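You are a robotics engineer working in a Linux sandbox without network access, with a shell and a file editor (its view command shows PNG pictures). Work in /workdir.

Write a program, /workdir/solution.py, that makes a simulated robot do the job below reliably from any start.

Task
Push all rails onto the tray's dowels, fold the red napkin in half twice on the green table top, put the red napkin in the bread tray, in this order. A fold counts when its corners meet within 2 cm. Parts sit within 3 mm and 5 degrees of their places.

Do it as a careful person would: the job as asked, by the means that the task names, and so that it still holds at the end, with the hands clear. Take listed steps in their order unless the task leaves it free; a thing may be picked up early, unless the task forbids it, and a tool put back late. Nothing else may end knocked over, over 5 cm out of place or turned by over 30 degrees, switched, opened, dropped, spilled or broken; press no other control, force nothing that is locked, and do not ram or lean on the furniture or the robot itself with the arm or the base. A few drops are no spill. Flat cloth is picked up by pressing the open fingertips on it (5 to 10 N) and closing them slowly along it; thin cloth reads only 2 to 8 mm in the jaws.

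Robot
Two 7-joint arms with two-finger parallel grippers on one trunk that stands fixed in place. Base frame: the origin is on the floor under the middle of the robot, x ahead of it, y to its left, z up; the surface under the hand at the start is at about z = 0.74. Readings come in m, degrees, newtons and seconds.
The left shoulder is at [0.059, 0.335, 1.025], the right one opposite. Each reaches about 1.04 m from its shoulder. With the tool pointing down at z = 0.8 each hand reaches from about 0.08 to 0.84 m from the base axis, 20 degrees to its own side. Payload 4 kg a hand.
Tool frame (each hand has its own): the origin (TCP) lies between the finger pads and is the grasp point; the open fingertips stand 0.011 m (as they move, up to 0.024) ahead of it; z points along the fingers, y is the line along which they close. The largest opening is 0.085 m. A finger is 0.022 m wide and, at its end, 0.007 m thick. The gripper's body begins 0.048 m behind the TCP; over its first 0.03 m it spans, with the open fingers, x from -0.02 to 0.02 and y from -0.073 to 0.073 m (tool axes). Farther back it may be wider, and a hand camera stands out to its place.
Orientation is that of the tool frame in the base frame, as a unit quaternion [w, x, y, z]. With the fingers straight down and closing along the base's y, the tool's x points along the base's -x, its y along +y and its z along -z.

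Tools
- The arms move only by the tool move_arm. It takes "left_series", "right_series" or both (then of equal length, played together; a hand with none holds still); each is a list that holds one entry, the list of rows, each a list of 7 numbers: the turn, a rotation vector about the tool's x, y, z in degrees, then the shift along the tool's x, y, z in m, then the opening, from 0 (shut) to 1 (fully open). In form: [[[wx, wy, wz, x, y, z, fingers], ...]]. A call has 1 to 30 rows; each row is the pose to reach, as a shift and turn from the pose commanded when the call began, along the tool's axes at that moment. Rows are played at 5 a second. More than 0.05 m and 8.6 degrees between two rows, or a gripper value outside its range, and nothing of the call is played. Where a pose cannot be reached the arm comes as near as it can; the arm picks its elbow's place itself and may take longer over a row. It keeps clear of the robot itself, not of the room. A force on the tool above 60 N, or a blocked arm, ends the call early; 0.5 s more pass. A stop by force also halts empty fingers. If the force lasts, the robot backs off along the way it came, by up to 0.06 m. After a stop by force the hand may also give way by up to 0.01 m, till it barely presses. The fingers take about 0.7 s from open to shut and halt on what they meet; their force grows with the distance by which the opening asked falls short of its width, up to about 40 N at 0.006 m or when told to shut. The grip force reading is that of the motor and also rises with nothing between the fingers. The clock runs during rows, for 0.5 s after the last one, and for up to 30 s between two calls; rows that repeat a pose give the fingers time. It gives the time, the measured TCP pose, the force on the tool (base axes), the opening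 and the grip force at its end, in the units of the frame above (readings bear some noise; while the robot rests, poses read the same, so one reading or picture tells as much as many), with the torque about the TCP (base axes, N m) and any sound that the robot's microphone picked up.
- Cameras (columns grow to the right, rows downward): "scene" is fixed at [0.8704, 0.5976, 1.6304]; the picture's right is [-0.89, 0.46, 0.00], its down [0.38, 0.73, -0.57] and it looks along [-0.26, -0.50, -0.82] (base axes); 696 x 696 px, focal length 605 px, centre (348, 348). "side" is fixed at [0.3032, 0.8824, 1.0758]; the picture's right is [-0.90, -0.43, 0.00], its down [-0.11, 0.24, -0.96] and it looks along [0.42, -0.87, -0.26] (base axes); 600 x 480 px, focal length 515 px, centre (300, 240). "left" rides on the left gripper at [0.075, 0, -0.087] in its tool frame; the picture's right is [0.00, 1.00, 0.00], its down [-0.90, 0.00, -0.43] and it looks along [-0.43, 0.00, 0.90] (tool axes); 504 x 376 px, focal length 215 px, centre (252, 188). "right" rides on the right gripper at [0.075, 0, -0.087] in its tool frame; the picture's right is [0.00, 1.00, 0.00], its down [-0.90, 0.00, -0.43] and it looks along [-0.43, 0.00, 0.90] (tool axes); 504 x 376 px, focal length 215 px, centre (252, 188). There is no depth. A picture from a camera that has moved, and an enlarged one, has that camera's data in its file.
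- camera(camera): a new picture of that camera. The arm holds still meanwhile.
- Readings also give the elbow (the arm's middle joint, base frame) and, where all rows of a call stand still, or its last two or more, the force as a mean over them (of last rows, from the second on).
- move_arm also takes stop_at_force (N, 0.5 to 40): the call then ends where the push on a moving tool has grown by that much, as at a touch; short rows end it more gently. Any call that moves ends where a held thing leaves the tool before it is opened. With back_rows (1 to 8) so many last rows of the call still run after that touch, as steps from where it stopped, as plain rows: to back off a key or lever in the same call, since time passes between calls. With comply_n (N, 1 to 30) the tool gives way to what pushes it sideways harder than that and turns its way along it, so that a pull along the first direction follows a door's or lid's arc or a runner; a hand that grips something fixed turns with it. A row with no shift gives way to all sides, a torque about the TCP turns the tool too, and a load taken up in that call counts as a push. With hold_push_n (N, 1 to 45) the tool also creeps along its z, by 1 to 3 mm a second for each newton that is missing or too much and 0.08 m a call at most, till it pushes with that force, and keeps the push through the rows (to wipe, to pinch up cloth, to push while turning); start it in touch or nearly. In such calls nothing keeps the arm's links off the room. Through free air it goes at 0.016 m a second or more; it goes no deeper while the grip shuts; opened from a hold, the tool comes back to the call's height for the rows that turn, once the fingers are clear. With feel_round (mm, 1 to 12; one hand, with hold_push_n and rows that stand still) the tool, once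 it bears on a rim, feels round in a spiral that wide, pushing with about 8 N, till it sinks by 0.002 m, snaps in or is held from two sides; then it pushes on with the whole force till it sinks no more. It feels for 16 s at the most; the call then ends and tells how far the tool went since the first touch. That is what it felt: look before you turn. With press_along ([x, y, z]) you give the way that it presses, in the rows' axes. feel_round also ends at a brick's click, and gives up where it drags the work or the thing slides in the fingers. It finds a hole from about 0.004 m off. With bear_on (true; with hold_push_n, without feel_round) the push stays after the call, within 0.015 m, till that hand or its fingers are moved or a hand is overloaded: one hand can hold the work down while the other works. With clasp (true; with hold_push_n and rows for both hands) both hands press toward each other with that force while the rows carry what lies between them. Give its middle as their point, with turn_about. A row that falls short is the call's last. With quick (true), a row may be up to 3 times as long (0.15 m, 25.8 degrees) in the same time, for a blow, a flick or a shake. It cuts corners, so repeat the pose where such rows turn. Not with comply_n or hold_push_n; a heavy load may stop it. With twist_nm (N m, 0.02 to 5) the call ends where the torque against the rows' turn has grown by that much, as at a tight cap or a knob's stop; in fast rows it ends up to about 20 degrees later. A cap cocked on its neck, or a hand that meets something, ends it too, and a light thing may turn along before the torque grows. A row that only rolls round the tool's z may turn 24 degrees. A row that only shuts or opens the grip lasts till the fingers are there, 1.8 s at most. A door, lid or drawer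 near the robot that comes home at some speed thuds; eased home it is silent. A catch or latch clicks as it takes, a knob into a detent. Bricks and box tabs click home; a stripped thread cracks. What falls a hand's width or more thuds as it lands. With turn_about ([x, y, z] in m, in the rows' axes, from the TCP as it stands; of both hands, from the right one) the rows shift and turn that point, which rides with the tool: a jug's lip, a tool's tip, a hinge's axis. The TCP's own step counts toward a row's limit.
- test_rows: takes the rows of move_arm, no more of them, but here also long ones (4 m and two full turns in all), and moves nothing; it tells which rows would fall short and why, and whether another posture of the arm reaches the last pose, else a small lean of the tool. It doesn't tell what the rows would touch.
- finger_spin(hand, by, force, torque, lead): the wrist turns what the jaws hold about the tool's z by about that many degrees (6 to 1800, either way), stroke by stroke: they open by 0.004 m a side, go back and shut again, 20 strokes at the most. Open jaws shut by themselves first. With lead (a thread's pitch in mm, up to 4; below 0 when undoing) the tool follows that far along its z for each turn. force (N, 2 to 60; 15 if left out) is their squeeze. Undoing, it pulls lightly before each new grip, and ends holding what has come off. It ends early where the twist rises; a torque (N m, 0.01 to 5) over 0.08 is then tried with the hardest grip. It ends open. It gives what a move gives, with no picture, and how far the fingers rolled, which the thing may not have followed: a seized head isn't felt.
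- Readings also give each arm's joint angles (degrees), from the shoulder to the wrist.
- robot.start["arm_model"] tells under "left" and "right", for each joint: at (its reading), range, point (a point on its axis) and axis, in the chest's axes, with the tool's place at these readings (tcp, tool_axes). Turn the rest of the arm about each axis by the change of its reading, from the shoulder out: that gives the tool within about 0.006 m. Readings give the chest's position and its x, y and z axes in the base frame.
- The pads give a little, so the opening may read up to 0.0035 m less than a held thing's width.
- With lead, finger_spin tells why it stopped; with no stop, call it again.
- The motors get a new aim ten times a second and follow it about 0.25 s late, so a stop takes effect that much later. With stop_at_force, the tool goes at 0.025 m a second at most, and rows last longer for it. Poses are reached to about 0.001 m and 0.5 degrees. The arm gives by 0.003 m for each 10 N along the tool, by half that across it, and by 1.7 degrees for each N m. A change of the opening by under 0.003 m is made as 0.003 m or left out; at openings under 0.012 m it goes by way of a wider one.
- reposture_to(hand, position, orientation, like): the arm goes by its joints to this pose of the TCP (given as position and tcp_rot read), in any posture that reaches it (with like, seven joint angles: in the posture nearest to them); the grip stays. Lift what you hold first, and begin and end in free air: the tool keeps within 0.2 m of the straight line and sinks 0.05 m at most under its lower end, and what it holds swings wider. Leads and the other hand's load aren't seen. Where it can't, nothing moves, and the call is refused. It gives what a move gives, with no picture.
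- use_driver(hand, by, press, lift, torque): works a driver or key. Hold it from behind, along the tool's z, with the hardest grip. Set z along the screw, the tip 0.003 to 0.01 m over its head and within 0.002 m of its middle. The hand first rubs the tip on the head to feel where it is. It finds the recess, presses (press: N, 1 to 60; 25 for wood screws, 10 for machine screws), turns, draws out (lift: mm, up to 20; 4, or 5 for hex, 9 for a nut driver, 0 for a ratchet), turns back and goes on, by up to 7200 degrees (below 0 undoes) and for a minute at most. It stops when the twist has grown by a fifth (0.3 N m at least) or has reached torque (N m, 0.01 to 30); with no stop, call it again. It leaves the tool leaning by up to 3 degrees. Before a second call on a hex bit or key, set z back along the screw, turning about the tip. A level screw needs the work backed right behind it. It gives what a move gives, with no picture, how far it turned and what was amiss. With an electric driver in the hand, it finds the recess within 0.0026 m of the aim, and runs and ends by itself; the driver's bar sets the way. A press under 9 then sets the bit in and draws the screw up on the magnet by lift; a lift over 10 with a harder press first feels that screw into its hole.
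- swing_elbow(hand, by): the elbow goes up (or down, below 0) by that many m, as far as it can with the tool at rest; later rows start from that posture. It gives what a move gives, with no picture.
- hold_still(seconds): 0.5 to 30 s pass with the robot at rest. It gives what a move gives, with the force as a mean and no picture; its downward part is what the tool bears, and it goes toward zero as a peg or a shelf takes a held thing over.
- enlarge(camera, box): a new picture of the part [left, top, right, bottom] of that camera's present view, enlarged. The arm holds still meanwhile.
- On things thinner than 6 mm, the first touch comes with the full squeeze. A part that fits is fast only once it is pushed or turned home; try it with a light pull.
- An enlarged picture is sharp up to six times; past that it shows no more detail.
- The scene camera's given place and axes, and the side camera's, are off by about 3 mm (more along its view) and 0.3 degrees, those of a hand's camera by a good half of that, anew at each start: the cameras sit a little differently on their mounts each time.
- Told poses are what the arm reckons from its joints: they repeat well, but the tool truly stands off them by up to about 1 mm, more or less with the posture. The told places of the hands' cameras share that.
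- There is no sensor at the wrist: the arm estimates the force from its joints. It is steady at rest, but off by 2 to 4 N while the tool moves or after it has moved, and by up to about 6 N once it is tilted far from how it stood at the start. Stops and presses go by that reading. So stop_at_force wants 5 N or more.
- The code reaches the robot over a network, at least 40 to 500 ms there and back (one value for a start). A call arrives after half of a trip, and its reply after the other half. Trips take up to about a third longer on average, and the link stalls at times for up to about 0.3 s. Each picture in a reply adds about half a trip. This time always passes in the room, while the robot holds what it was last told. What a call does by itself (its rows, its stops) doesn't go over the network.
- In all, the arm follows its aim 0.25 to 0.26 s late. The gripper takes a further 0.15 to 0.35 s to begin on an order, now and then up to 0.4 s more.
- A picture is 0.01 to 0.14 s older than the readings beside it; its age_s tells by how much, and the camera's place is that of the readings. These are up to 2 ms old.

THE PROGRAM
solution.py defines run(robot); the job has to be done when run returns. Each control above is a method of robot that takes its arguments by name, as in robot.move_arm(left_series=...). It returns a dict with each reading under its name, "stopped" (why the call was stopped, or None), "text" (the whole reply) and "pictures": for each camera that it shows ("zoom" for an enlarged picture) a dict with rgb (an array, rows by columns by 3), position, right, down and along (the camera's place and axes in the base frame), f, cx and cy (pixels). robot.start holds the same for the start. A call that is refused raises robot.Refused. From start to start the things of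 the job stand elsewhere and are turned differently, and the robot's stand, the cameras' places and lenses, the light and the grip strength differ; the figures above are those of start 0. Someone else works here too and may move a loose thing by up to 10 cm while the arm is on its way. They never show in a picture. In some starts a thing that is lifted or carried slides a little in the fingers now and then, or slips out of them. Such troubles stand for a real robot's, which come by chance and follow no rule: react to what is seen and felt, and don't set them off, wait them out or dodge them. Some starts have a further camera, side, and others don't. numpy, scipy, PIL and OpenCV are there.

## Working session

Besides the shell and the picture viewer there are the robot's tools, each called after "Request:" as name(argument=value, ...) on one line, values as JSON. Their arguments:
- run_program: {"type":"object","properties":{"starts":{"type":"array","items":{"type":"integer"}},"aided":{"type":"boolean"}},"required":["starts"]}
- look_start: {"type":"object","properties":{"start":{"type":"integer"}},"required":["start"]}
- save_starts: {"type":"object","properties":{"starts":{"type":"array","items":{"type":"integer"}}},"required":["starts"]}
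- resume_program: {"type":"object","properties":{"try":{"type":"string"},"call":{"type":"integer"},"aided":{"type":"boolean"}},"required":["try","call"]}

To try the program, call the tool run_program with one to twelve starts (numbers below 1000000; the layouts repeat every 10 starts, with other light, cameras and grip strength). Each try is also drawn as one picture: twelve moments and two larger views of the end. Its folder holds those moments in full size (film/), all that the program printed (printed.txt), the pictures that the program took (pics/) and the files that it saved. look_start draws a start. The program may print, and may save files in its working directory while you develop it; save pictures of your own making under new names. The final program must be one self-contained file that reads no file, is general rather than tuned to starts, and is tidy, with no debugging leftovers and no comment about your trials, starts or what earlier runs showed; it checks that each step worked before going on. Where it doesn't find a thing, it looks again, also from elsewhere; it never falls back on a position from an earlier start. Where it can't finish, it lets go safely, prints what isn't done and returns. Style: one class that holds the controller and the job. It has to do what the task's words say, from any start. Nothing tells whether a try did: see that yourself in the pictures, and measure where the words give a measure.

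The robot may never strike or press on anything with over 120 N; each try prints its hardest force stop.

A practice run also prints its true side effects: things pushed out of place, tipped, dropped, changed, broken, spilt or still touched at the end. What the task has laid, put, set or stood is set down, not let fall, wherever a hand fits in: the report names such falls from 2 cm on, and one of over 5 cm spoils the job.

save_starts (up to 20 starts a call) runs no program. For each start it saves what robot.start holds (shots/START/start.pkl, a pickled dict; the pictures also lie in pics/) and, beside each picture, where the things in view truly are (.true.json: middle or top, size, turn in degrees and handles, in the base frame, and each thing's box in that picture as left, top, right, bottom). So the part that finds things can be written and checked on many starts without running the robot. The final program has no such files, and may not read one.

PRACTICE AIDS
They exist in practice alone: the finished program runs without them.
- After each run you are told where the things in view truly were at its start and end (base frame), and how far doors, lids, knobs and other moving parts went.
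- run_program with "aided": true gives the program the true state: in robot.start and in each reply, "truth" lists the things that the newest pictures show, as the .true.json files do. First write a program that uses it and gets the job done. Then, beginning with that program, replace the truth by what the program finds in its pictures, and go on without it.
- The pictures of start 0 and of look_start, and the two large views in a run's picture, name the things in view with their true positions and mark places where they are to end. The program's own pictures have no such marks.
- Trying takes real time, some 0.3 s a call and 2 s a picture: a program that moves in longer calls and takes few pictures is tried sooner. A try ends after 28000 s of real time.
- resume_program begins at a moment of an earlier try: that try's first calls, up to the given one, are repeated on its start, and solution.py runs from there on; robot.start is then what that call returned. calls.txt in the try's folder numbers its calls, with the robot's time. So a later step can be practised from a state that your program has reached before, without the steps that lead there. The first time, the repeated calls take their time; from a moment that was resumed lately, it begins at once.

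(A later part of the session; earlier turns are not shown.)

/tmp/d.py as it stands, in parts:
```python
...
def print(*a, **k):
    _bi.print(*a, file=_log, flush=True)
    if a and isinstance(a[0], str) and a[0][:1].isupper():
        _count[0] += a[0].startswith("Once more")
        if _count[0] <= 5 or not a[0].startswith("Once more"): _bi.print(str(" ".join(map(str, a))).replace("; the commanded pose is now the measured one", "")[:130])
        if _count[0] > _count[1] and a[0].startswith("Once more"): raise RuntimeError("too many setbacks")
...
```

```bash
cd /workdir; for r in 091_start144 091_start145 091_start154 091_start159 091_start142 091_start148 084_start120 084_start121; do echo == $r; grep -v "swivel\|misfit" runs/$r/log.txt | awk '/> fold/{c++} c==1{print; n++} n>22{exit}' | cut -c1-230; done
```

```text
== 091_start144
> fold (P([ 0.4812 -0.0002  0.74  ]|[-1.  0.  0.]), 0.3128)  [call 215 t=358]
  > scoop (P([ 0.4812 -0.0002  0.74  ]|[-1.  0.  0.]), 0.3128, {left: 0.1324, right: -0.1324}, -0.0000)  [call 215 t=358]
     gaps [0.0015, 0.0015] {left: P([0.0192 0.1326 0.    ]|[ 90.5   0.  180. ]), right: P([ 0.0217 -0.1322  0.    ]|[ -89.5    0.  -180. ])}
      lower corner ([0.5689 0.167  0.742 ], -47.4322, 0.9299, 0.91767544)
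       napkin [[711,154,909],[712,-163,903],[548,-150,741],[569,168,741]] open 0.52 pairs [220 230 317 318 383 395]
      lower corner ([ 0.5505 -0.1469  0.742 ], 38.5678, 0.8858, 0.87524027)
       napkin [[711,154,909],[712,-163,903],[548,-150,741],[569,168,741]] open 0.52 pairs [220 230 317 318 383 395]
      lower corner ([0.5688 0.1662 0.742 ], -47.8483, 0.9711, 0.93054205)
       napkin [[643,161,850],[630,-155,845],[548,-150,741],[569,168,741]] open 0.5 pairs [131 132 316 318 342 344]
      lower corner ([ 0.5505 -0.1481  0.742 ], 38.1517, 0.9957, 0.92989624)
       napkin [[643,161,850],[630,-155,846],[548,-150,741],[569,168,741]] open 0.5 pairs [131 133 316 318 342 345]
  < view_napkin = view [call 235 cpu 0.1]
     sides [0.1625 0.3287] fill 0.97 folds 0
     napkin [[568,166,746],[557,-154,743],[546,-150,741],[569,169,741]] open 0.51 pairs [  5  11 316 319 320 323]
Forced rejection
< view_napkin = view [call 237 cpu 0.1]
   sides [0.1627 0.3288] fill 0.96 folds None
   napkin [[568,166,746],[557,-154,743],[546,-150,741],[569,169,741]] open 0.51 pairs [  5  11 316 319 320 323]
< lies_open = False [call 237 cpu 0.0]
> spread (view, 0)  [call 237 t=395]
  < own_corners = (([0.566 0.168 0.742], -45.2809, 0.8714, 0.8994804), ([ 0.707 -0.163  0.742], 127.2460, 0.8269, 0.8730401)) [call 237 cpu 0.1]
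  > pinch ({left: ([0.566 0.168 0.742], -45.2809, 0.8714, 0.8994804)})  [call 237 t=395]
      [241] row 6 (left hand): touch 
== 091_start145
> fold (P([0.4811 0.     0.74  ]|[-1.9  0.   0. ]), 0.3142)  [call 236 t=377]
  > scoop (P([0.4811 0.     0.74  ]|[-1.9  0.   0. ]), 0.3142, {left: 0.1331, right: -0.1331}, -0.0000)  [call 236 t=377]
     gaps [0.0015, 0.0015] {left: P([0.0177 0.1337 0.    ]|[ 91.7   0.  180. ]), right: P([ 0.0255 -0.1324  0.    ]|[-88.3   0.  180. ])}
      lower corner ([0.5562 0.1499 0.742 ], -51.1995, 0.8419, 0.823533)
       napkin [[715,160,905],[715,-158,909],[557,-171,742],[553,152,741]] open 0.54 pairs [230 230 318 323 388 401]
      lower corner ([ 0.5561 -0.1653  0.742 ], 38.8005, 0.7704, 0.8232645)
       napkin [[715,160,905],[715,-158,909],[557,-171,742],[553,152,741]] open 0.54 pairs [230 230 318 323 388 401]
      lower corner ([0.5537 0.1494 0.742 ], -46.0171, 0.9569, 0.922571)
       napkin [[634,153,849],[635,-165,850],[556,-171,743],[553,152,741]] open 0.5 pairs [133 135 318 323 345 349]
      lower corner ([ 0.5581 -0.1693  0.742 ], 45.4829, 0.9792, 0.91570884)
       napkin [[634,152,849],[635,-165,850],[556,-171,743],[553,152,741]] open 0.5 pairs [133 134 317 323 345 348]
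  < view_napkin = view [call 256 cpu 0.1]
     sides [0.1607 0.3262] fill 0.96 folds 0
     napkin [[553,151,748],[565,-170,743],[556,-171,741],[552,152,741]] open 0.51 pairs [  7   9 321 322 322 323]
Forced rejection
< view_napkin = view [call 258 cpu 0.1]
   sides [0.1613 0.3264] fill 0.96 folds None
   napkin [[553,151,748],[565,-170,743],[556,-171,741],[552,152,741]] open 0.51 pairs [  7   9 321 322 322 323]
< lies_open = False [call 258 cpu 0.0]
> spread (view, 0)  [call 258 t=419]
  < own_corners = (([0.553 0.15  0.742], -44.4815, 0.9479, 0.899801), ([ 0.715 -0.17   0.742], 132.1342, 0.8545, 0.8706926)) [call 258 cpu 0.1]
  > pinch ({left: ([0.553 0.15  0.742], -44.4815, 0.9479, 0.899801)})  [call 258 t=419]
      [262] row 6 (left hand): touch 
== 091_start154
> fold (P([ 0.4795 -0.002   0.74  ]|[0. 0. 0.]), 0.3100)  [call 266 t=448]
  > scoop (P([ 0.4795 -0.002   0.74  ]|[0. 0. 0.]), 0.3100, {left: 0.1310, right: -0.1310}, -0.0000)  [call 266 t=448]
     gaps [0.0016, 0.0016] {left: P([0.023  0.1309 0.    ]|[ 89.8   0.  180. ]), right: P([ 0.0222 -0.1311  0.    ]|[ -90.2    0.  -180. ])}
      lower corner ([0.5646 0.1638 0.742 ], -51.1840, 0.7842, 0.8498639)
       napkin [[565,-154,757],[562,164,745],[710,157,912],[711,-155,912]] open 0.52 pairs [212 223 312 318 376 389]
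      lower corner ([ 0.5586 -0.1522  0.742 ], 45.3160, 0.9030, 0.85513824)
       napkin [[565,-154,757],[562,164,745],[710,157,912],[711,-155,912]] open 0.52 pairs [212 223 312 318 376 389]
      lower corner ([0.5636 0.1643 0.742 ], -49.5870, 0.8828, 0.89521444)
       napkin [[565,-154,757],[562,164,745],[638,162,852],[632,-150,852]] open 0.5 pairs [116 131 312 318 337 339]
      lower corner ([ 0.5617 -0.1522  0.742 ], 45.9130, 0.8312, 0.9065878)
       napkin [[565,-154,757],[562,164,745],[638,162,851],[632,-150,852]] open 0.5 pairs [116 130 312 318 337 339]
  < view_napkin = view [call 286 cpu 0.1]
     sides [0.1612 0.3263] fill 0.97 folds 0
     napkin [[562,-155,755],[562,164,744],[567,168,752],[554,-150,754]] open 0.5 pairs [  9  10 314 318 319 323]
< view_napkin = view [call 288 cpu 0.1]
   sides [0.1611 0.3263] fill 0.97 folds 1
   napkin [[562,-155,755],[562,164,744],[567,168,752],[554,-150,754]] open 0.5 pairs [  9  10 314 318 319 323]
> drag (P([ 0.6347 -0.1573  0.74  ]|[88.8  0.   0. ]), 0.0350)  [call 288 t=487]
      [290] row 8 (right hand): touch 
< view_napkin = view [call 294 cpu 0.1]
   sides [0.1607 0.3263] fill 0.97 folds 1
   napkin [[531,74,748],[850,83,742],[854,78,751],[537,79,745]] open 0.51 pairs [  8  11 313 317 319 323]
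> drag (P([ 0.5322 -0.0005  0.74  ]|[1. 0. 0.]), -0.0180)  [call 294 t=503]
== 091_start159
> fold (P([ 0.4859 -0.0018  0.74  ]|[-0.6  0.   0. ]), 0.3136)  [call 209 t=325]
  > scoop (P([ 0.4859 -0.0018  0.74  ]|[-0.6  0.   0. ]), 0.3136, {left: 0.1328, right: -0.1328}, -0.0000)  [call 209 t=325]
     gaps [0.002, 0.0016] {left: P([0.016  0.1328 0.    ]|[ 90.2   0.  180. ]), right: P([ 0.0167 -0.1327  0.    ]|[ -89.8    0.  -180. ])}
      lower corner ([0.5576 0.1623 0.742 ], -55.4464, 0.5482, 0.69812304)
       napkin [[706,156,906],[706,-159,907],[554,-162,741],[554,160,741]] open 0.53 pairs [224 225 315 322 389 390]
      lower corner ([ 0.5481 -0.1562  0.742 ], 33.0536, 0.8553, 0.6731013)
       napkin [[706,156,906],[706,-159,906],[554,-162,741],[554,160,741]] open 0.53 pairs [224 224 315 322 389 389]
      lower corner ([0.554  0.1587 0.742 ], -44.6979, 0.9688, 0.93500745)
       napkin [[626,158,848],[619,-156,848],[554,-162,741],[554,160,741]] open 0.51 pairs [125 128 314 322 339 345]
      lower corner ([ 0.5512 -0.1602  0.742 ], 37.3021, 0.8779, 0.7939504)
       napkin [[626,158,848],[619,-156,848],[554,-162,741],[554,160,741]] open 0.51 pairs [125 128 314 322 339 345]
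  < view_napkin = view [call 229 cpu 0.1]
     sides [0.16  0.324] fill 0.97 folds 0
     napkin [[551,158,749],[551,-158,745],[554,-163,741],[551,159,741]] open 0.51 pairs [  7   8 316 317 321 322]
Forced rejection
< view_napkin = view [call 231 cpu 0.1]
   sides [0.16  0.322] fill 0.97 folds None
   napkin [[551,158,749],[551,-158,745],[554,-163,741],[551,159,741]] open 0.51 pairs [  7   8 316 317 321 322]
< lies_open = False [call 231 cpu 0.0]
> spread (view, 0)  [call 231 t=363]
  < own_corners = (([ 0.549 -0.162  0.742], 42.7503, 0.8870, 0.90146804), ([0.552 0.155 0.742], -43.3134, 0.8752, 0.80848134)) [call 231 cpu 0.1]
  > pinch ({right: ([ 0.549 -0.162  0.742], 42.7503, 0.8870, 0.90146804)})  [call 231 t=363]
      [235] row 6 (right hand): touch 
== 091_start142
> fold (P([0.4838 0.0005 0.74  ]|[-0.6  0.   0. ]), 0.3157)  [call 241 t=432]
  > scoop (P([0.4838 0.0005 0.74  ]|[-0.6  0.   0. ]), 0.3157, {left: 0.1339, right: -0.1339}, -0.0000)  [call 241 t=432]
     gaps [0.0017, 0.0017] {left: P([0.0176 0.134  0.    ]|[ 90.5   0.  180. ]), right: P([ 0.0197 -0.1337  0.    ]|[-89.5   0.  180. ])}
      lower corner ([0.559  0.1527 0.742 ], -47.1838, 0.9164, 0.9092669)
       napkin [[707,154,913],[709,-164,911],[558,-169,746],[557,155,741]] open 0.52 pairs [223 228 318 324 392 392]
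      lower corner ([ 0.557  -0.1621  0.742 ], 34.8162, 0.6588, 0.7219591)
       napkin [[707,154,913],[709,-164,911],[558,-169,746],[557,155,741]] open 0.52 pairs [223 228 318 324 392 392]
      lower corner ([0.559  0.1522 0.742 ], -46.3664, 0.9926, 0.9449105)
       napkin [[628,150,853],[629,-168,851],[557,-169,746],[557,154,741]] open 0.5 pairs [127 132 318 323 343 347]
      lower corner ([ 0.558 -0.166  0.742], 43.6336, 0.9804, 0.89589244)
       napkin [[628,150,853],[629,-168,851],[557,-169,746],[557,154,741]] open 0.5 pairs [127 132 318 323 343 347]
      reposture_to [261] left t=484.9 left -4 right -8 [0.5598, 0.3598, 1.0203] [10.1, 11.9, 18.4, 104.2, -11.0, 40.1, 14.3] None
  < view_napkin = view [call 262 cpu 0.1]
     sides [0.16  0.324] fill 0.98 folds 0
     napkin [[555,153,741],[558,-170,744],[556,-169,744],[557,155,741]] open 0.51 pairs [  2   2 322 323 324 325]
Forced rejection
< view_napkin = view [call 264 cpu 0.1]
   sides [0.162 0.322] fill 0.97 folds None
   napkin [[555,153,741],[558,-170,744],[556,-169,744],[557,155,741]] open 0.51 pairs [  2   2 322 323 324 325]
< lies_open = False [call 264 cpu 0.0]
> spread (view, 0)  [call 264 t=487]
  < own_corners = (([0.554 0.153 0.742], -42.1735, 0.8160, 0.8806602), ([ 0.558 -0.168  0.742], 45.0722, 0.9444, 0.8697269)) [call 264 cpu 0.1]
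  > pinch ({left: ([0.554 0.153 0.742], -42.1735, 0.8160, 0.8806602)})  [call 264 t=487]
== 091_start148
> fold (P([0.4854 0.0015 0.74  ]|[-0.8  0.   0. ]), 0.3126)  [call 207 t=326]
  > scoop (P([0.4854 0.0015 0.74  ]|[-0.8  0.   0. ]), 0.3126, {left: 0.1323, right: -0.1323}, -0.0000)  [call 207 t=326]
     gaps [0.0018, 0.0018] {left: P([0.0163 0.1324 0.    ]|[ 90.4   0.  180. ]), right: P([ 0.0181 -0.1322  0.    ]|[-89.6   0.  180. ])}
      lower corner ([0.5647 0.1589 0.742 ], -51.4064, 0.7261, 0.82695013)
       napkin [[708,155,912],[707,-161,909],[558,-166,743],[561,158,741]] open 0.52 pairs [223 225 316 324 388 392]
      lower corner ([ 0.5585 -0.1587  0.742 ], 38.5936, 0.7824, 0.76267606)
       napkin [[707,155,911],[707,-161,909],[558,-166,743],[561,158,741]] open 0.53 pairs [223 224 316 324 388 391]
      lower corner ([0.5611 0.1554 0.742 ], -45.6214, 0.9695, 0.9403314)
       napkin [[633,155,852],[629,-161,849],[558,-166,743],[561,158,741]] open 0.5 pairs [127 132 316 324 343 347]
      lower corner ([ 0.5605 -0.1632  0.742 ], 45.8786, 0.9570, 0.8941253)
       napkin [[633,155,852],[629,-161,849],[558,-166,743],[561,158,741]] open 0.5 pairs [127 132 316 324 343 347]
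  < view_napkin = view [call 227 cpu 0.1]
     sides [0.16  0.322] fill 0.98 folds 0
     napkin [[558,156,747],[559,-165,743],[558,-167,742],[561,158,741]] open 0.5 pairs [  2   7 321 323 323 325]
< view_napkin = view [call 229 cpu 0.1]
   sides [0.162 0.322] fill 0.98 folds 1
   napkin [[558,156,747],[559,-165,743],[558,-167,742],[561,158,741]] open 0.5 pairs [  2   7 321 323 323 325]
> drag (P([ 0.6375 -0.1625  0.74  ]|[90.  0.  0.]), 0.0350)  [call 229 t=363]
      [231] row 8 (right hand): touch 
< view_napkin = view [call 235 cpu 0.1]
   sides [0.1593 0.3235] fill 0.97 folds 1
   napkin [[849,83,747],[531,72,743],[529,73,742],[851,81,741]] open 0.5 pairs [  2   6 318 320 320 322]
> drag (P([ 0.5325 -0.0078  0.74  ]|[2.4 0.  0. ]), -0.0180)  [call 235 t=378]
== 084_start120
> fold (P([ 0.4835 -0.0025  0.74  ]|[-0.  0.  0.]), 0.3130)  [call 216 t=308]
  > scoop (P([ 0.4835 -0.0025  0.74  ]|[-0.  0.  0.]), 0.3130, {left: 0.1325, right: -0.1325}, -0.0000)  [call 216 t=308]
      carried (0.0, 0.04, 45) gaps [0.0017, 0.0017]
     gaps [0.0017, 0.0017] {left: P([0.018  0.1325 0.    ]|[  90.    0. -180.]), right: P([ 0.018  -0.1325  0.    ]|[-90.   0. 180.])}
      lower corner ([0.5605 0.1585 0.742 ], -47.0000, 0.8418, 0.8844459)
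       napkin [[708,161,907],[708,-155,910],[555,-162,744],[559,162,741]] open 0.52 pairs [223 225 316 324 388 392]
      lower corner ([ 0.5565 -0.1575  0.742 ], 43.0000, 0.9476, 0.8559845)
       napkin [[708,161,907],[708,-155,910],[555,-162,744],[559,162,741]] open 0.52 pairs [223 225 316 324 388 392]
      lower corner ([0.5585 0.1585 0.742 ], -45.2252, 0.9634, 0.9249802)
       napkin [[631,160,848],[628,-154,851],[555,-162,744],[559,162,741]] open 0.5 pairs [128 129 314 324 341 346]
      lower corner ([ 0.556  -0.1595  0.742 ], 44.7748, 0.9915, 0.8876523)
       napkin [[631,160,848],[628,-154,851],[555,-162,744],[559,162,741]] open 0.5 pairs [128 129 314 324 341 346]
      carried (0.004, 0.016, 45) gaps [0.0017, 0.0017]
  < view_napkin = view [call 236 cpu 0.1]
     sides [0.158 0.322] fill 0.99 folds 0
     napkin [[559,163,745],[556,-159,744],[554,-162,743],[558,163,741]] open 0.5 pairs [  3   4 322 322 325 325]
< view_napkin = view [call 238 cpu 0.1]
   sides [0.156 0.324] fill 1.00 folds 1
   napkin [[559,163,745],[556,-159,744],[554,-162,743],[558,163,741]] open 0.5 pairs [  3   4 322 322 325 325]
> drag (P([ 0.633  -0.1605  0.74  ]|[90.  0.  0.]), 0.0350)  [call 238 t=345]
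      [240] row 8 (right hand): touch 
< view_napkin = view [call 245 cpu 0.1]
   sides [0.1588 0.3209] fill 0.98 folds 1
== 084_start121
> fold (P([ 0.4835 -0.001   0.74  ]|[0. 0. 0.]), 0.3140)  [call 312 t=460]
  > scoop (P([ 0.4835 -0.001   0.74  ]|[0. 0. 0.]), 0.3140, {left: 0.1330, right: -0.1330}, -0.0000)  [call 312 t=460]
      carried (0.0, 0.04, 45) gaps [0.0018, 0.0018]
     gaps [0.0018, 0.0018] {left: P([0.0181 0.133  0.    ]|[ 89.8   0.  180. ]), right: P([ 0.0174 -0.1331  0.    ]|[ -90.2    0.  -180. ])}
      lower corner ([0.5607 0.1578 0.742 ], -48.6538, 0.9594, 0.9111356)
       napkin [[708,160,907],[706,-159,908],[554,-162,742],[558,161,741]] open 0.52 pairs [223 225 319 323 390 393]
      lower corner ([ 0.5568 -0.1582  0.742 ], 42.8462, 0.9066, 0.8546888)
       napkin [[708,160,907],[706,-159,907],[554,-162,742],[558,161,741]] open 0.52 pairs [223 224 319 323 389 393]
      lower corner ([0.5596 0.1583 0.742 ], -47.6967, 0.9478, 0.9226237)
       napkin [[631,158,848],[628,-159,849],[554,-162,742],[558,161,741]] open 0.5 pairs [129 130 317 323 344 345]
      lower corner ([ 0.5553 -0.1592  0.742 ], 42.3033, 0.9393, 0.85327303)
       napkin [[631,158,848],[628,-159,849],[554,-162,742],[558,161,741]] open 0.5 pairs [129 130 317 323 344 345]
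      carried (0.004, 0.016, 45) gaps [0.0018, 0.0018]
  < view_napkin = view [call 332 cpu 0.1]
     sides [0.16  0.324] fill 0.98 folds 0
     napkin [[558,161,743],[557,-162,743],[554,-162,742],[557,161,741]] open 0.5 pairs [  2   3 323 323 323 323]
< view_napkin = view [call 334 cpu 0.1]
   sides [0.16  0.324] fill 0.98 folds 1
   napkin [[558,161,743],[557,-162,743],[554,-162,742],[557,161,741]] open 0.5 pairs [  2   3 323 323 323 323]
> drag (P([ 0.6325 -0.1645  0.74  ]|[90.  0.  0.]), 0.0350)  [call 334 t=497]
      [336] row 8 (right hand): touch 
< view_napkin = view [call 341 cpu 0.1]
   sides [0.1601 0.323 ] fill 0.97 folds 1
```

```bash
cd /workdir; for r in runs/081_* runs/084_* runs/091_*; do echo -n "$(basename $r): "; grep -h "^> fold" $r/log.txt | sed -E 's/.*P\(\[ *([0-9.]+) +(-?[0-9.]+).*\|\[ *(-?[0-9.]+).*\), ([0-9.]+)\).*/x\1 y\2 a\3 w\4;/' | tr '\n' ' '; echo; done
```

```text
081_start100: x0.4848 y-0.0002 a-1. w0.3148; x0.4808 y-0.002 a2.2 w0.1577; 
081_start101: x0.4829 y0.0008 a-1.9 w0.3150; x0.4821 y-0.0011 a2.5 w0.1595; 
081_start102: x0.4854 y-0.0005 a-0.9 w0.3160; x0.4819 y0.0004 a-0.4 w0.1575; 
081_start103: x0.4829 y0.0007 a-1.2 w0.3126; x0.4795 y-0. a0. w0.1541; 
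081_start104: x0.4855 y-0.001 a0. w0.3120; x0.482 y0.0007 a-0.4 w0.1594; 
081_start105: x0.4835 y-0.001 a0. w0.3160; x0.4812 y0.0029 a-1.6 w0.1554; 
081_start106: x0.4875 y-0.0005 a-0. w0.3150; x0.4809 y-0.0013 a2. w0.1598; 
081_start107: x0.4855 y0.001 a0. w0.3140; x0.4901 y-0.0006 a-0.8 w0.1581; 
081_start108: x0.4855 y-0.0005 a0. w0.3150; x0.4809 y-0.0009 a0.4 w0.1574; 
081_start109: x0.4858 y-0.001 a-0.7 w0.3123; x0.484 y0.0011 a-0.5 w0.1570; 
081_start114: x0.4855 y0.001 a0. w0.3141; x0.4828 y-0.0006 a0.6 w0.1591; 
081_start116: x0.4833 y0.0003 a-1.8 w0.3136; x0.4855 y-0.0005 a0. w0.1551; 
084_start120: x0.4835 y-0.0025 a-0. w0.3130; x0.4815 y0.0015 a0. w0.1571; 
084_start121: x0.4835 y-0.001 a0. w0.3140; x0.4783 y-0.0025 a4.1 w0.1569; 
084_start122: x0.4855 y0.001 a0. w0.3140; x0.4795 y0.0007 a1.6 w0.1560; 
084_start123: x0.4839 y-0.0009 a-1.4 w0.3156; x0.4795 y-0.0016 a1.7 w0.1493; x0.4855 y-0. a0. w0.3120; x0.4829 y0.001 a0.5 w0.1581; 
084_start124: x0.4833 y0.0004 a-0.6 w0.3071; x0.482 y0.0016 a-0.5 w0.1580; 
084_start125: x0.4835 y-0.0015 a0. w0.3150; x0.4802 y0.0007 a2.6 w0.1588; 
084_start126: x0.4855 y-0.0005 a0. w0.3130; x0.4819 y0.0013 a1.3 w0.1571; 
084_start127: x0.4855 y-0.001 a0. w0.3140; x0.481 y0.0003 a0.4 w0.1574; 
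084_start128: x0.4855 y-0.001 a0. w0.3160; x0.4835 y0.0015 a0. w0.1590; 
084_start129: x0.4791 y-0.0031 a-1.1 w0.3142; x0.4772 y-0.0019 a1.9 w0.1581; 
084_start134: x0.4845 y-0.0004 a0.5 w0.3158; x0.4815 y0.002 a0. w0.1560; 
084_start136: x0.4854 y0.0001 a-0.6 w0.3138; x0.4835 y0.001 a0. w0.1580; 
091_start140: x0.4837 y-0.0007 a-0.7 w0.3144; x0.4815 y-0. a0. w0.1580; x0.4835 y0.0015 a-0. w0.3130; 
091_start141: 
091_start142: x0.4838 y0.0005 a-0.6 w0.3157; 
091_start144: x0.4812 y-0.0002 a-1. w0.3128; x0.4795 y-0.001 a-0. w0.3120; x0.4775 y0.001 a1.6 w0.1569; 
091_start145: x0.4811 y0. a-1.9 w0.3142; x0.4815 y-0. a0. w0.3120; x0.4828 y-0.0013 a0.5 w0.1585; 
091_start148: x0.4854 y0.0015 a-0.8 w0.3126; x0.4827 y-0.0006 a0.7 w0.1576; 
091_start154: x0.4795 y-0.002 a0. w0.3100; x0.4815 y0.0005 a0. w0.1551; 
091_start159: x0.4859 y-0.0018 a-0.6 w0.3136; x0.4808 y-0.0019 a-2.4 w0.3106; x0.4775 y0.0005 a1.5 w0.1583; 
```

```bash
cd /workdir; for r in 091_start144 091_start145 091_start159 091_start148 084_start120 084_start124; do echo == $r; grep -v "swivel\|misfit" runs/$r/log.txt | awk '/measure_bench/{c=1} /> fold/{exit} c==1{print}' | cut -c1-200 | tail -32; done
```

```text
== 091_start144
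< measure_bench = None [call 182 cpu 0.0]
   bench P([0.4987 0.     0.74  ]|[-0.4  0.   0. ])
< view_napkin = view [call 188 cpu 0.4]
   sides [0.2105 0.2372] fill 0.75 folds None
   napkin [[674,-182,741],[724,-252,760],[641,-310,741],[537,-122,742]] open 0.36 pairs [ 88 103 132 149 214 228]
< lies_open = False [call 188 cpu 0.0]
> drape (view)  [call 188 t=293]
  < own_corners = (([ 0.537 -0.122  0.742], -63.7239, 0.8759, 0.9037495)) [call 188 cpu 0.2]
< drape = False [call 188 cpu 0.2]
> spread (view, 0)  [call 188 t=293]
  < own_corners = (([ 0.537 -0.122  0.742], -63.7239, 0.8759, 0.9037495)) [call 188 cpu 0.2]
  > pinch ({left: ([ 0.537 -0.122  0.742], -63.7239, 0.8759, 0.9037495), right: ([ 0.586 -0.332  0.74 ], 72.00503, 0.0000, 0.0000)})  [call 188 t=293]
      [192] row 6 (left hand): touch 
      [195] row 6 (right hand): touch 
     gaps [0.0019, 0.0019] {left: P([0. 0. 0.]|[ 135.4    7.1 -172.9]), right: P([0. 0. 0.]|[-135.4    7.1  172.9])}
  > stretch ()  [call 198 t=321]
      [201] row 6 (left hand): touch 
  > lay_out ()  [call 201 t=326]
< view_napkin = view [call 208 cpu 0.1]
   sides [0.2616 0.3133] fill 0.88 folds None
   napkin [[608,106,741],[656,-210,741],[805,-104,750],[831,112,752]] open 0.68 pairs [183 217 223 288 319 366]
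  < own_corners = (([0.606 0.106 0.742], -39.4239, 0.8827, 0.90301436), ([ 0.657 -0.207  0.742], 58.0492, 0.9098, 0.8864652)) [call 208 cpu 0.1]
< lies_open = True [call 208 cpu 0.1]
> drag (P([ 0.6317 -0.0506  0.74  ]|[9.2 0.  0. ]), -0.0160)  [call 208 t=343]
      [210] row 6 (left hand): touch 
      [211] row 6 (right hand): touch 
< view_napkin = view [call 215 cpu 0.1]
   sides [0.2586 0.3139] fill 0.87 folds 0
   napkin [[486,157,737],[482,-161,731],[647,-81,750],[707,128,752]] open 0.67 pairs [184 217 223 287 318 366]
== 091_start145
< measure_bench = None [call 204 cpu 0.0]
   bench P([0.4997 0.     0.74  ]|[-0.2  0.   0. ])
< view_napkin = view [call 210 cpu 0.3]
   sides [0.1941 0.22  ] fill 0.74 folds None
   napkin [[727,-55,741],[767,-117,759],[688,-214,741],[616,12,741]] open 0.32 pairs [ 75 126 129 163 199 237]
< lies_open = False [call 210 cpu 0.0]
> drape (view)  [call 210 t=316]
  < own_corners = (([0.616 0.01  0.742], -67.9006, 0.9161, 0.8886087), ([ 0.686 -0.21   0.742], 104.3902, 0.9181, 0.69183004)) [call 210 cpu 0.1]
< drape = False [call 210 cpu 0.1]
> spread (view, 0)  [call 210 t=316]
  < own_corners = (([0.616 0.01  0.742], -67.9006, 0.9161, 0.8886087), ([ 0.686 -0.21   0.742], 104.3902, 0.9181, 0.69183004)) [call 210 cpu 0.1]
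  > pinch ({left: ([0.616 0.01  0.742], -67.9006, 0.9161, 0.8886087), right: ([ 0.686 -0.21   0.742], 104.3902, 0.9181, 0.69183004)})  [call 210 t=316]
      [214] row 6 (left hand): touch 
      [217] row 6 (right hand): touch 
     gaps [0.0015, 0.0021] {left: P([0. 0. 0.]|[ 135.4    7.1 -172.9]), right: P([0. 0. 0.]|[-135.4    7.1  172.9])}
  > stretch ()  [call 220 t=337]
      [223] row 12 (left hand): touch 
  > lay_out ()  [call 223 t=344]
< view_napkin = view [call 229 cpu 0.1]
   sides [0.2695 0.3144] fill 0.94 folds None
   napkin [[609,136,741],[646,-182,741],[823,-149,761],[830,153,746]] open 0.78 pairs [181 221 302 320 356 382]
  < own_corners = (([0.609 0.134 0.742], -43.0794, 0.8984, 0.891374), ([ 0.646 -0.18   0.742], 53.9022, 0.8823, 0.88912), ([0.872 0.154 0.742], -124.7821, 0.8072, 0.53844327)) [call 229 cpu 0.1]
< lies_open = True [call 229 cpu 0.1]
> drag (P([ 0.6274 -0.0226  0.74  ]|[6.6 0.  0. ]), -0.0160)  [call 229 t=362]
      [231] row 6 (left hand): touch 
      [232] row 6 (right hand): touch 
< view_napkin = view [call 236 cpu 0.1]
   sides [0.2654 0.3154] fill 0.96 folds 0
   napkin [[485,159,737],[484,-158,734],[667,-151,759],[707,153,746]] open 0.79 pairs [184 222 306 317 360 382]
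== 091_start159
< measure_bench = None [call 176 cpu 0.0]
   bench P([0.4993 0.     0.74  ]|[-0.4  0.   0. ])
< view_napkin = view [call 182 cpu 0.3]
   sides [0.2239 0.2485] fill 0.70 folds None
   napkin [[732,-104,741],[778,-134,766],[670,-257,741],[600,-18,741]] open 0.37 pairs [ 60 157 165 165 213 249]
< lies_open = False [call 182 cpu 0.0]
> drape (view)  [call 182 t=258]
  < own_corners = (([ 0.6   -0.022  0.742], -65.8089, 0.9313, 0.891665)) [call 182 cpu 0.1]
< drape = False [call 182 cpu 0.1]
> spread (view, 0)  [call 182 t=258]
  < own_corners = (([ 0.6   -0.022  0.742], -65.8089, 0.9313, 0.891665)) [call 182 cpu 0.1]
  > pinch ({left: ([ 0.6   -0.022  0.742], -65.8089, 0.9313, 0.891665), right: ([ 0.676 -0.268  0.74 ], 105.87668, 0.0000, 0.0000)})  [call 182 t=258]
      [186] row 6 (left hand): touch 
      [189] row 12 (right hand): touch 
     gaps [0.002, 0.0024] {left: P([0. 0. 0.]|[ 135.4    7.1 -172.9]), right: P([0. 0. 0.]|[-135.4    7.1  172.9])}
  > stretch ()  [call 192 t=288]
      [195] row 9 (right hand): touch 
  > lay_out ()  [call 195 t=294]
< view_napkin = view [call 202 cpu 0.1]
   sides [0.2809 0.3131] fill 0.96 folds None
   napkin [[603,147,741],[614,-173,741],[818,-152,749],[842,141,750]] open 0.81 pairs [205 239 293 320 368 388]
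  < own_corners = (([0.603 0.144 0.742], -46.6403, 0.8762, 0.9012298), ([ 0.615 -0.172  0.742], 49.0263, 0.9227, 0.89500785)) [call 202 cpu 0.1]
< lies_open = True [call 202 cpu 0.1]
> drag (P([ 0.6091 -0.0139  0.74  ]|[2.2 0.  0. ]), -0.0160)  [call 202 t=311]
      [204] row 7 (left hand): touch 
      [205] row 7 (right hand): touch 
< view_napkin = view [call 209 cpu 0.1]
   sides [0.2795 0.3156] fill 0.97 folds 0
   napkin [[487,159,734],[483,-158,735],[695,-153,746],[726,146,749]] open 0.82 pairs [212 239 300 317 375 389]
== 091_start148
< measure_bench = None [call 173 cpu 0.0]
   bench P([0.4996 0.     0.74  ]|[-0.4  0.   0. ])
< view_napkin = view [call 179 cpu 0.3]
   sides [0.1941 0.2209] fill 0.74 folds None
   napkin [[727,-105,741],[767,-167,759],[688,-264,741],[616,-38,741]] open 0.32 pairs [ 75 126 129 163 199 237]
< lies_open = False [call 179 cpu 0.0]
> drape (view)  [call 179 t=258]
  < own_corners = (([ 0.617 -0.04   0.742], -65.5872, 0.9227, 0.87304646), ([ 0.688 -0.26   0.742], 104.1378, 0.9383, 0.66805774)) [call 179 cpu 0.2]
< drape = False [call 179 cpu 0.2]
> spread (view, 0)  [call 179 t=258]
  < own_corners = (([ 0.617 -0.04   0.742], -65.5872, 0.9227, 0.87304646), ([ 0.688 -0.26   0.742], 104.1378, 0.9383, 0.66805774)) [call 179 cpu 0.1]
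  > pinch ({left: ([ 0.617 -0.04   0.742], -65.5872, 0.9227, 0.87304646), right: ([ 0.688 -0.26   0.742], 104.1378, 0.9383, 0.66805774)})  [call 179 t=258]
      [183] row 6 (left hand): touch 
      [186] row 6 (right hand): touch 
     gaps [0.0018, 0.0024] {left: P([0. 0. 0.]|[ 135.4    7.1 -172.9]), right: P([0. 0. 0.]|[-135.4    7.1  172.9])}
  > stretch ()  [call 189 t=289]
      [192] row 11 (right hand): touch 
  > lay_out ()  [call 192 t=296]
< view_napkin = view [call 200 cpu 0.1]
   sides [0.2799 0.3166] fill 0.95 folds None
   napkin [[601,150,741],[618,-169,741],[834,-160,747],[835,145,750]] open 0.8 pairs [216 234 305 319 381 387]
  < own_corners = (([0.602 0.149 0.742], -44.5033, 0.8937, 0.8895327), ([ 0.62  -0.167  0.742], 50.9530, 0.8901, 0.8712287)) [call 200 cpu 0.1]
< lies_open = True [call 200 cpu 0.1]
> drag (P([ 0.6108 -0.0097  0.74  ]|[3.3 0.  0. ]), -0.0160)  [call 200 t=313]
      [202] row 6 (left hand): touch 
      [203] row 6 (right hand): touch 
< view_napkin = view [call 207 cpu 0.1]
   sides [0.2792 0.3166] fill 0.96 folds 0
   napkin [[484,159,737],[483,-159,732],[703,-160,753],[718,142,749]] open 0.81 pairs [221 234 302 318 382 387]
== 084_start120
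< measure_bench = None [call 184 cpu 0.0]
   bench P([0.4985 0.     0.74  ]|[0. 0. 0.])
< view_napkin = view [call 190 cpu 0.4]
   sides [0.1944 0.2193] fill 0.74 folds None
   napkin [[727,-55,741],[767,-117,759],[688,-214,741],[616,12,741]] open 0.32 pairs [ 75 126 129 163 199 237]
< lies_open = False [call 190 cpu 0.0]
> drape (view)  [call 190 t=250]
  < own_corners = (([0.614 0.008 0.742], -66.0336, 0.9240, 0.87229156), ([ 0.685 -0.211  0.742], 102.9855, 0.9154, 0.67969924)) [call 190 cpu 0.4]
< drape = False [call 190 cpu 0.4]
> spread (view, 0)  [call 190 t=250]
  < own_corners = (([0.614 0.008 0.742], -66.0336, 0.9240, 0.87229156), ([ 0.685 -0.211  0.742], 102.9855, 0.9154, 0.67969924)) [call 190 cpu 0.3]
  > pinch ({left: ([0.614 0.008 0.742], -66.0336, 0.9240, 0.87229156), right: ([ 0.685 -0.211  0.742], 102.9855, 0.9154, 0.67969924)})  [call 190 t=250]
      [194] row 6 (left hand): touch 
      [197] row 6 (right hand): touch 
     gaps [0.002, 0.002] {left: P([0. 0. 0.]|[ 135.4    7.1 -172.9]), right: P([0. 0. 0.]|[-135.4    7.1  172.9])}
  > hang ()  [call 199 t=270]
      [203] row 11 (left hand): touch 
  > lay_out ()  [call 203 t=278]
< view_napkin = view [call 209 cpu 0.1]
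   sides [0.264 0.314] fill 0.97 folds None
   napkin [[612,164,741],[615,-155,741],[816,-152,753],[828,151,742]] open 0.79 pairs [201 216 303 319 372 376]
  < own_corners = (([0.61  0.16  0.742], -45.6778, 0.9047, 0.8830318), ([ 0.617 -0.154  0.742], 49.4432, 0.9149, 0.8576091)) [call 209 cpu 0.1]
< lies_open = True [call 209 cpu 0.1]
> drag (P([0.613  0.0035 0.74  ]|[1.1 0.  0. ]), -0.0160)  [call 209 t=294]
      [211] row 7 (left hand): touch 
      [212] row 6 (right hand): touch 
< view_napkin = view [call 216 cpu 0.1]
   sides [0.264 0.318] fill 0.97 folds 0
   napkin [[485,159,738],[484,-158,734],[693,-164,752],[701,146,742]] open 0.8 pairs [209 216 310 317 373 384]
== 084_start124
      [215] row 6 (right hand): touch 
     gaps [0.0032, 0.0032] {left: P([0. 0. 0.]|[ 135.4    7.1 -172.9]), right: P([0. 0. 0.]|[-135.4    7.1  172.9])}
  > hang ()  [call 217 t=360]
      [221] row 5 (right hand): touch 
  > lay_out ()  [call 221 t=366]
< view_napkin = view [call 228 cpu 0.1]
   sides [0.2854 0.2856] fill 0.73 folds None
   napkin [[789,11,745],[840,-62,761],[615,-121,741],[709,183,741]] open 0.57 pairs [ 90 189 218 233 278 318]
< lies_open = False [call 228 cpu 0.0]
> drape (view)  [call 228 t=383]
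  < own_corners = (([0.71  0.18  0.742], -72.3746, 0.8254, 0.8963339), ([ 0.617 -0.12   0.742], 51.3622, 0.9015, 0.8863685)) [call 228 cpu 0.1]
< drape = False [call 228 cpu 0.1]
> spread (view, 0)  [call 228 t=383]
  < own_corners = (([0.71  0.18  0.742], -72.3746, 0.8254, 0.8963339), ([ 0.617 -0.12   0.742], 51.3622, 0.9015, 0.8863685)) [call 228 cpu 0.1]
  > pinch ({left: ([0.71  0.18  0.742], -72.3746, 0.8254, 0.8963339), right: ([ 0.617 -0.12   0.742], 51.3622, 0.9015, 0.8863685)})  [call 228 t=383]
      [232] row 6 (left hand): touch 
      [235] row 6 (right hand): touch 
     gaps [0.002, 0.0024] {left: P([0. 0. 0.]|[ 135.4    7.1 -172.9]), right: P([0. 0. 0.]|[-135.4    7.1  172.9])}
  > hang ()  [call 237 t=412]
      [241] row 11 (left hand): touch 
  > lay_out ()  [call 241 t=421]
< view_napkin = view [call 249 cpu 0.1]
   sides [0.2746 0.3154] fill 0.96 folds None
   napkin [[607,140,744],[614,-172,741],[830,-158,744],[823,148,751]] open 0.81 pairs [216 216 306 312 372 382]
  < own_corners = (([ 0.615 -0.171  0.742], 51.4018, 0.9085, 0.88857836), ([0.606 0.14  0.742], -42.1455, 0.8176, 0.8568483)) [call 249 cpu 0.1]
< lies_open = True [call 249 cpu 0.1]
> drag (P([ 0.6105 -0.0154  0.74  ]|[1.6 0.  0. ]), -0.0160)  [call 249 t=439]
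      [251] row 6 (left hand): touch 
      [252] row 6 (right hand): touch 
< view_napkin = view [call 256 cpu 0.1]
   sides [0.2711 0.3181] fill 0.97 folds 0
   napkin [[487,154,741],[489,-155,728],[701,-157,744],[706,153,750]] open 0.8 pairs [212 219 309 310 377 377]
```

```bash
cd /workdir; for r in runs/081_* runs/084_* runs/091_*; do echo -n "$(basename $r): "; grep -A8 "> lay_out" $r/log.txt | grep -v swivel >/dev/null; python3 - $r <<'E'
import sys,re
L=[l for l in open(sys.argv[1]+'/log.txt') if 'swivel' not in l]
out=[]
for i,l in enumerate(L):
    if '> lay_out' in l:
        two=any(('> hang' in x or '> stretch' in x) for x in L[i-3:i])
        for x in L[i:i+8]:
            m=re.search(r'napkin (\[\[.*\]\])',x)
            if m:
                c=sorted(eval(m[1]))[:2]; c.sort(key=lambda p:-p[1]); out.append(('2' if two else '1')+':%s'%[p[:2] for p in c]); break
print(' '.join(out[:3]).replace(', ',','))
E
done; sed -n 247,267p src/e_cloth.py
```

```text
081_start100: 2:[[613,160],[620,-160]]
081_start101: 2:[[586,140],[612,-178]]
081_start102: 2:[[612,155],[622,-165]]
081_start103: 2:[[609,158],[613,-161]]
081_start104: 2:[[615,93],[693,-214]]
081_start105: 2:[[605,153],[619,-166]]
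081_start106: 2:[[607,140],[636,-177]]
081_start107: 2:[[602,156],[614,-162]]
081_start108: 2:[[609,149],[625,-169]]
081_start109: 2:[[601,132],[631,-188]]
081_start114: 2:[[617,106],[627,-71]] 2:[[632,175],[609,-147]]
081_start116: 2:[[610,149],[624,-170]]
084_start120: 2:[[612,164],[615,-155]]
084_start121: 2:[[582,138],[616,-181]]
084_start122: 2:[[612,157],[626,-162]]
084_start123: 2:[[614,152],[636,-168]] 1:[[571,101],[550,68]] 2:[[473,-16],[618,-39]]
084_start124: 1:[[588,-53],[665,-114]] 2:[[709,183],[615,-121]] 2:[[607,140],[614,-172]]
084_start125: 2:[[608,149],[627,-170]]
084_start126: 2:[[619,145],[648,-173]]
084_start127: 2:[[604,129],[648,-185]]
084_start128: 2:[[614,152],[624,-167]]
084_start129: 2:[[590,105],[661,-208]]
084_start134: 2:[[609,62],[627,-98]] 2:[[619,176],[600,-146]]
084_start136: 2:[[613,163],[614,-155]]
091_start140: 2:[[609,140],[634,-178]] 1:[[636,65],[649,60]] 1:[[637,41],[669,8]]
091_start141: 1:[[665,17],[657,2]] 1:[[682,-20],[655,-33]] 1:[[741,29],[724,-10]]
091_start142: 2:[[580,127],[624,-192]] 1:[[659,5],[665,-10]] 1:[[684,83],[683,81]]
091_start144: 2:[[608,106],[656,-210]] 1:[[649,104],[650,87]] 1:[[514,85],[655,27]]
091_start145: 2:[[609,136],[646,-182]] 1:[[690,-35],[701,-51]] 2:[[582,33],[607,-42]]
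091_start148: 2:[[601,150],[618,-169]] 1:[[645,64],[648,56]] 1:[[732,34],[728,9]]
091_start154: 1:[[599,46],[702,-64]] 2:[[634,156],[552,-65]] 2:[[610,143],[625,-178]]
091_start159: 2:[[603,147],[614,-173]] 1:[[701,49],[696,38]] 1:[[664,-46],[697,-73]]
    def draw_in(self, frame):
        """Hang the held hem before the table and draw the cloth in over the edge, which lays it flat."""
        self.carry(frame, [(0.0, 0.38, 0), (-0.11, 0.38, 0)], step=0.035, settle=2)
        self.carry(frame, [(-0.11, 0.2, 10), (0.047, 0.19, 15), (0.147, 0.17, 20), (0.28, 0.11, 30)],
                   step=0.035)

    def lay_out(self):
        """Lay the hanging napkin out at full length and let go of it.

        From one hand it is laid aslant, so that a hem at its lowest corner runs across the table.
        """
        side = sum(SIDE[hand] for hand in self.hold)
        frame = Pose(shifted(self.bench, 0, -0.06 * side).p, turn(UP, 22 * side) @ self.bench.R)
        x, lean = (0.45, 45) if side else (0.32, 30)
        if side:
            self.hold = {hand: Pose(np.zeros(3), tool(0, 10, -90 * side)) for hand in self.hold}
        self.draw_in(frame)
        self.carry(frame, [(x, 0.02, lean)], step=0.03)
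        self.release(frame, [(x, 0.02, lean, 0.5), (x - 0.02, 0.1, lean)], rows=3)
        self.napkin = self.bench.p[:2] + [0.1, 0]
```

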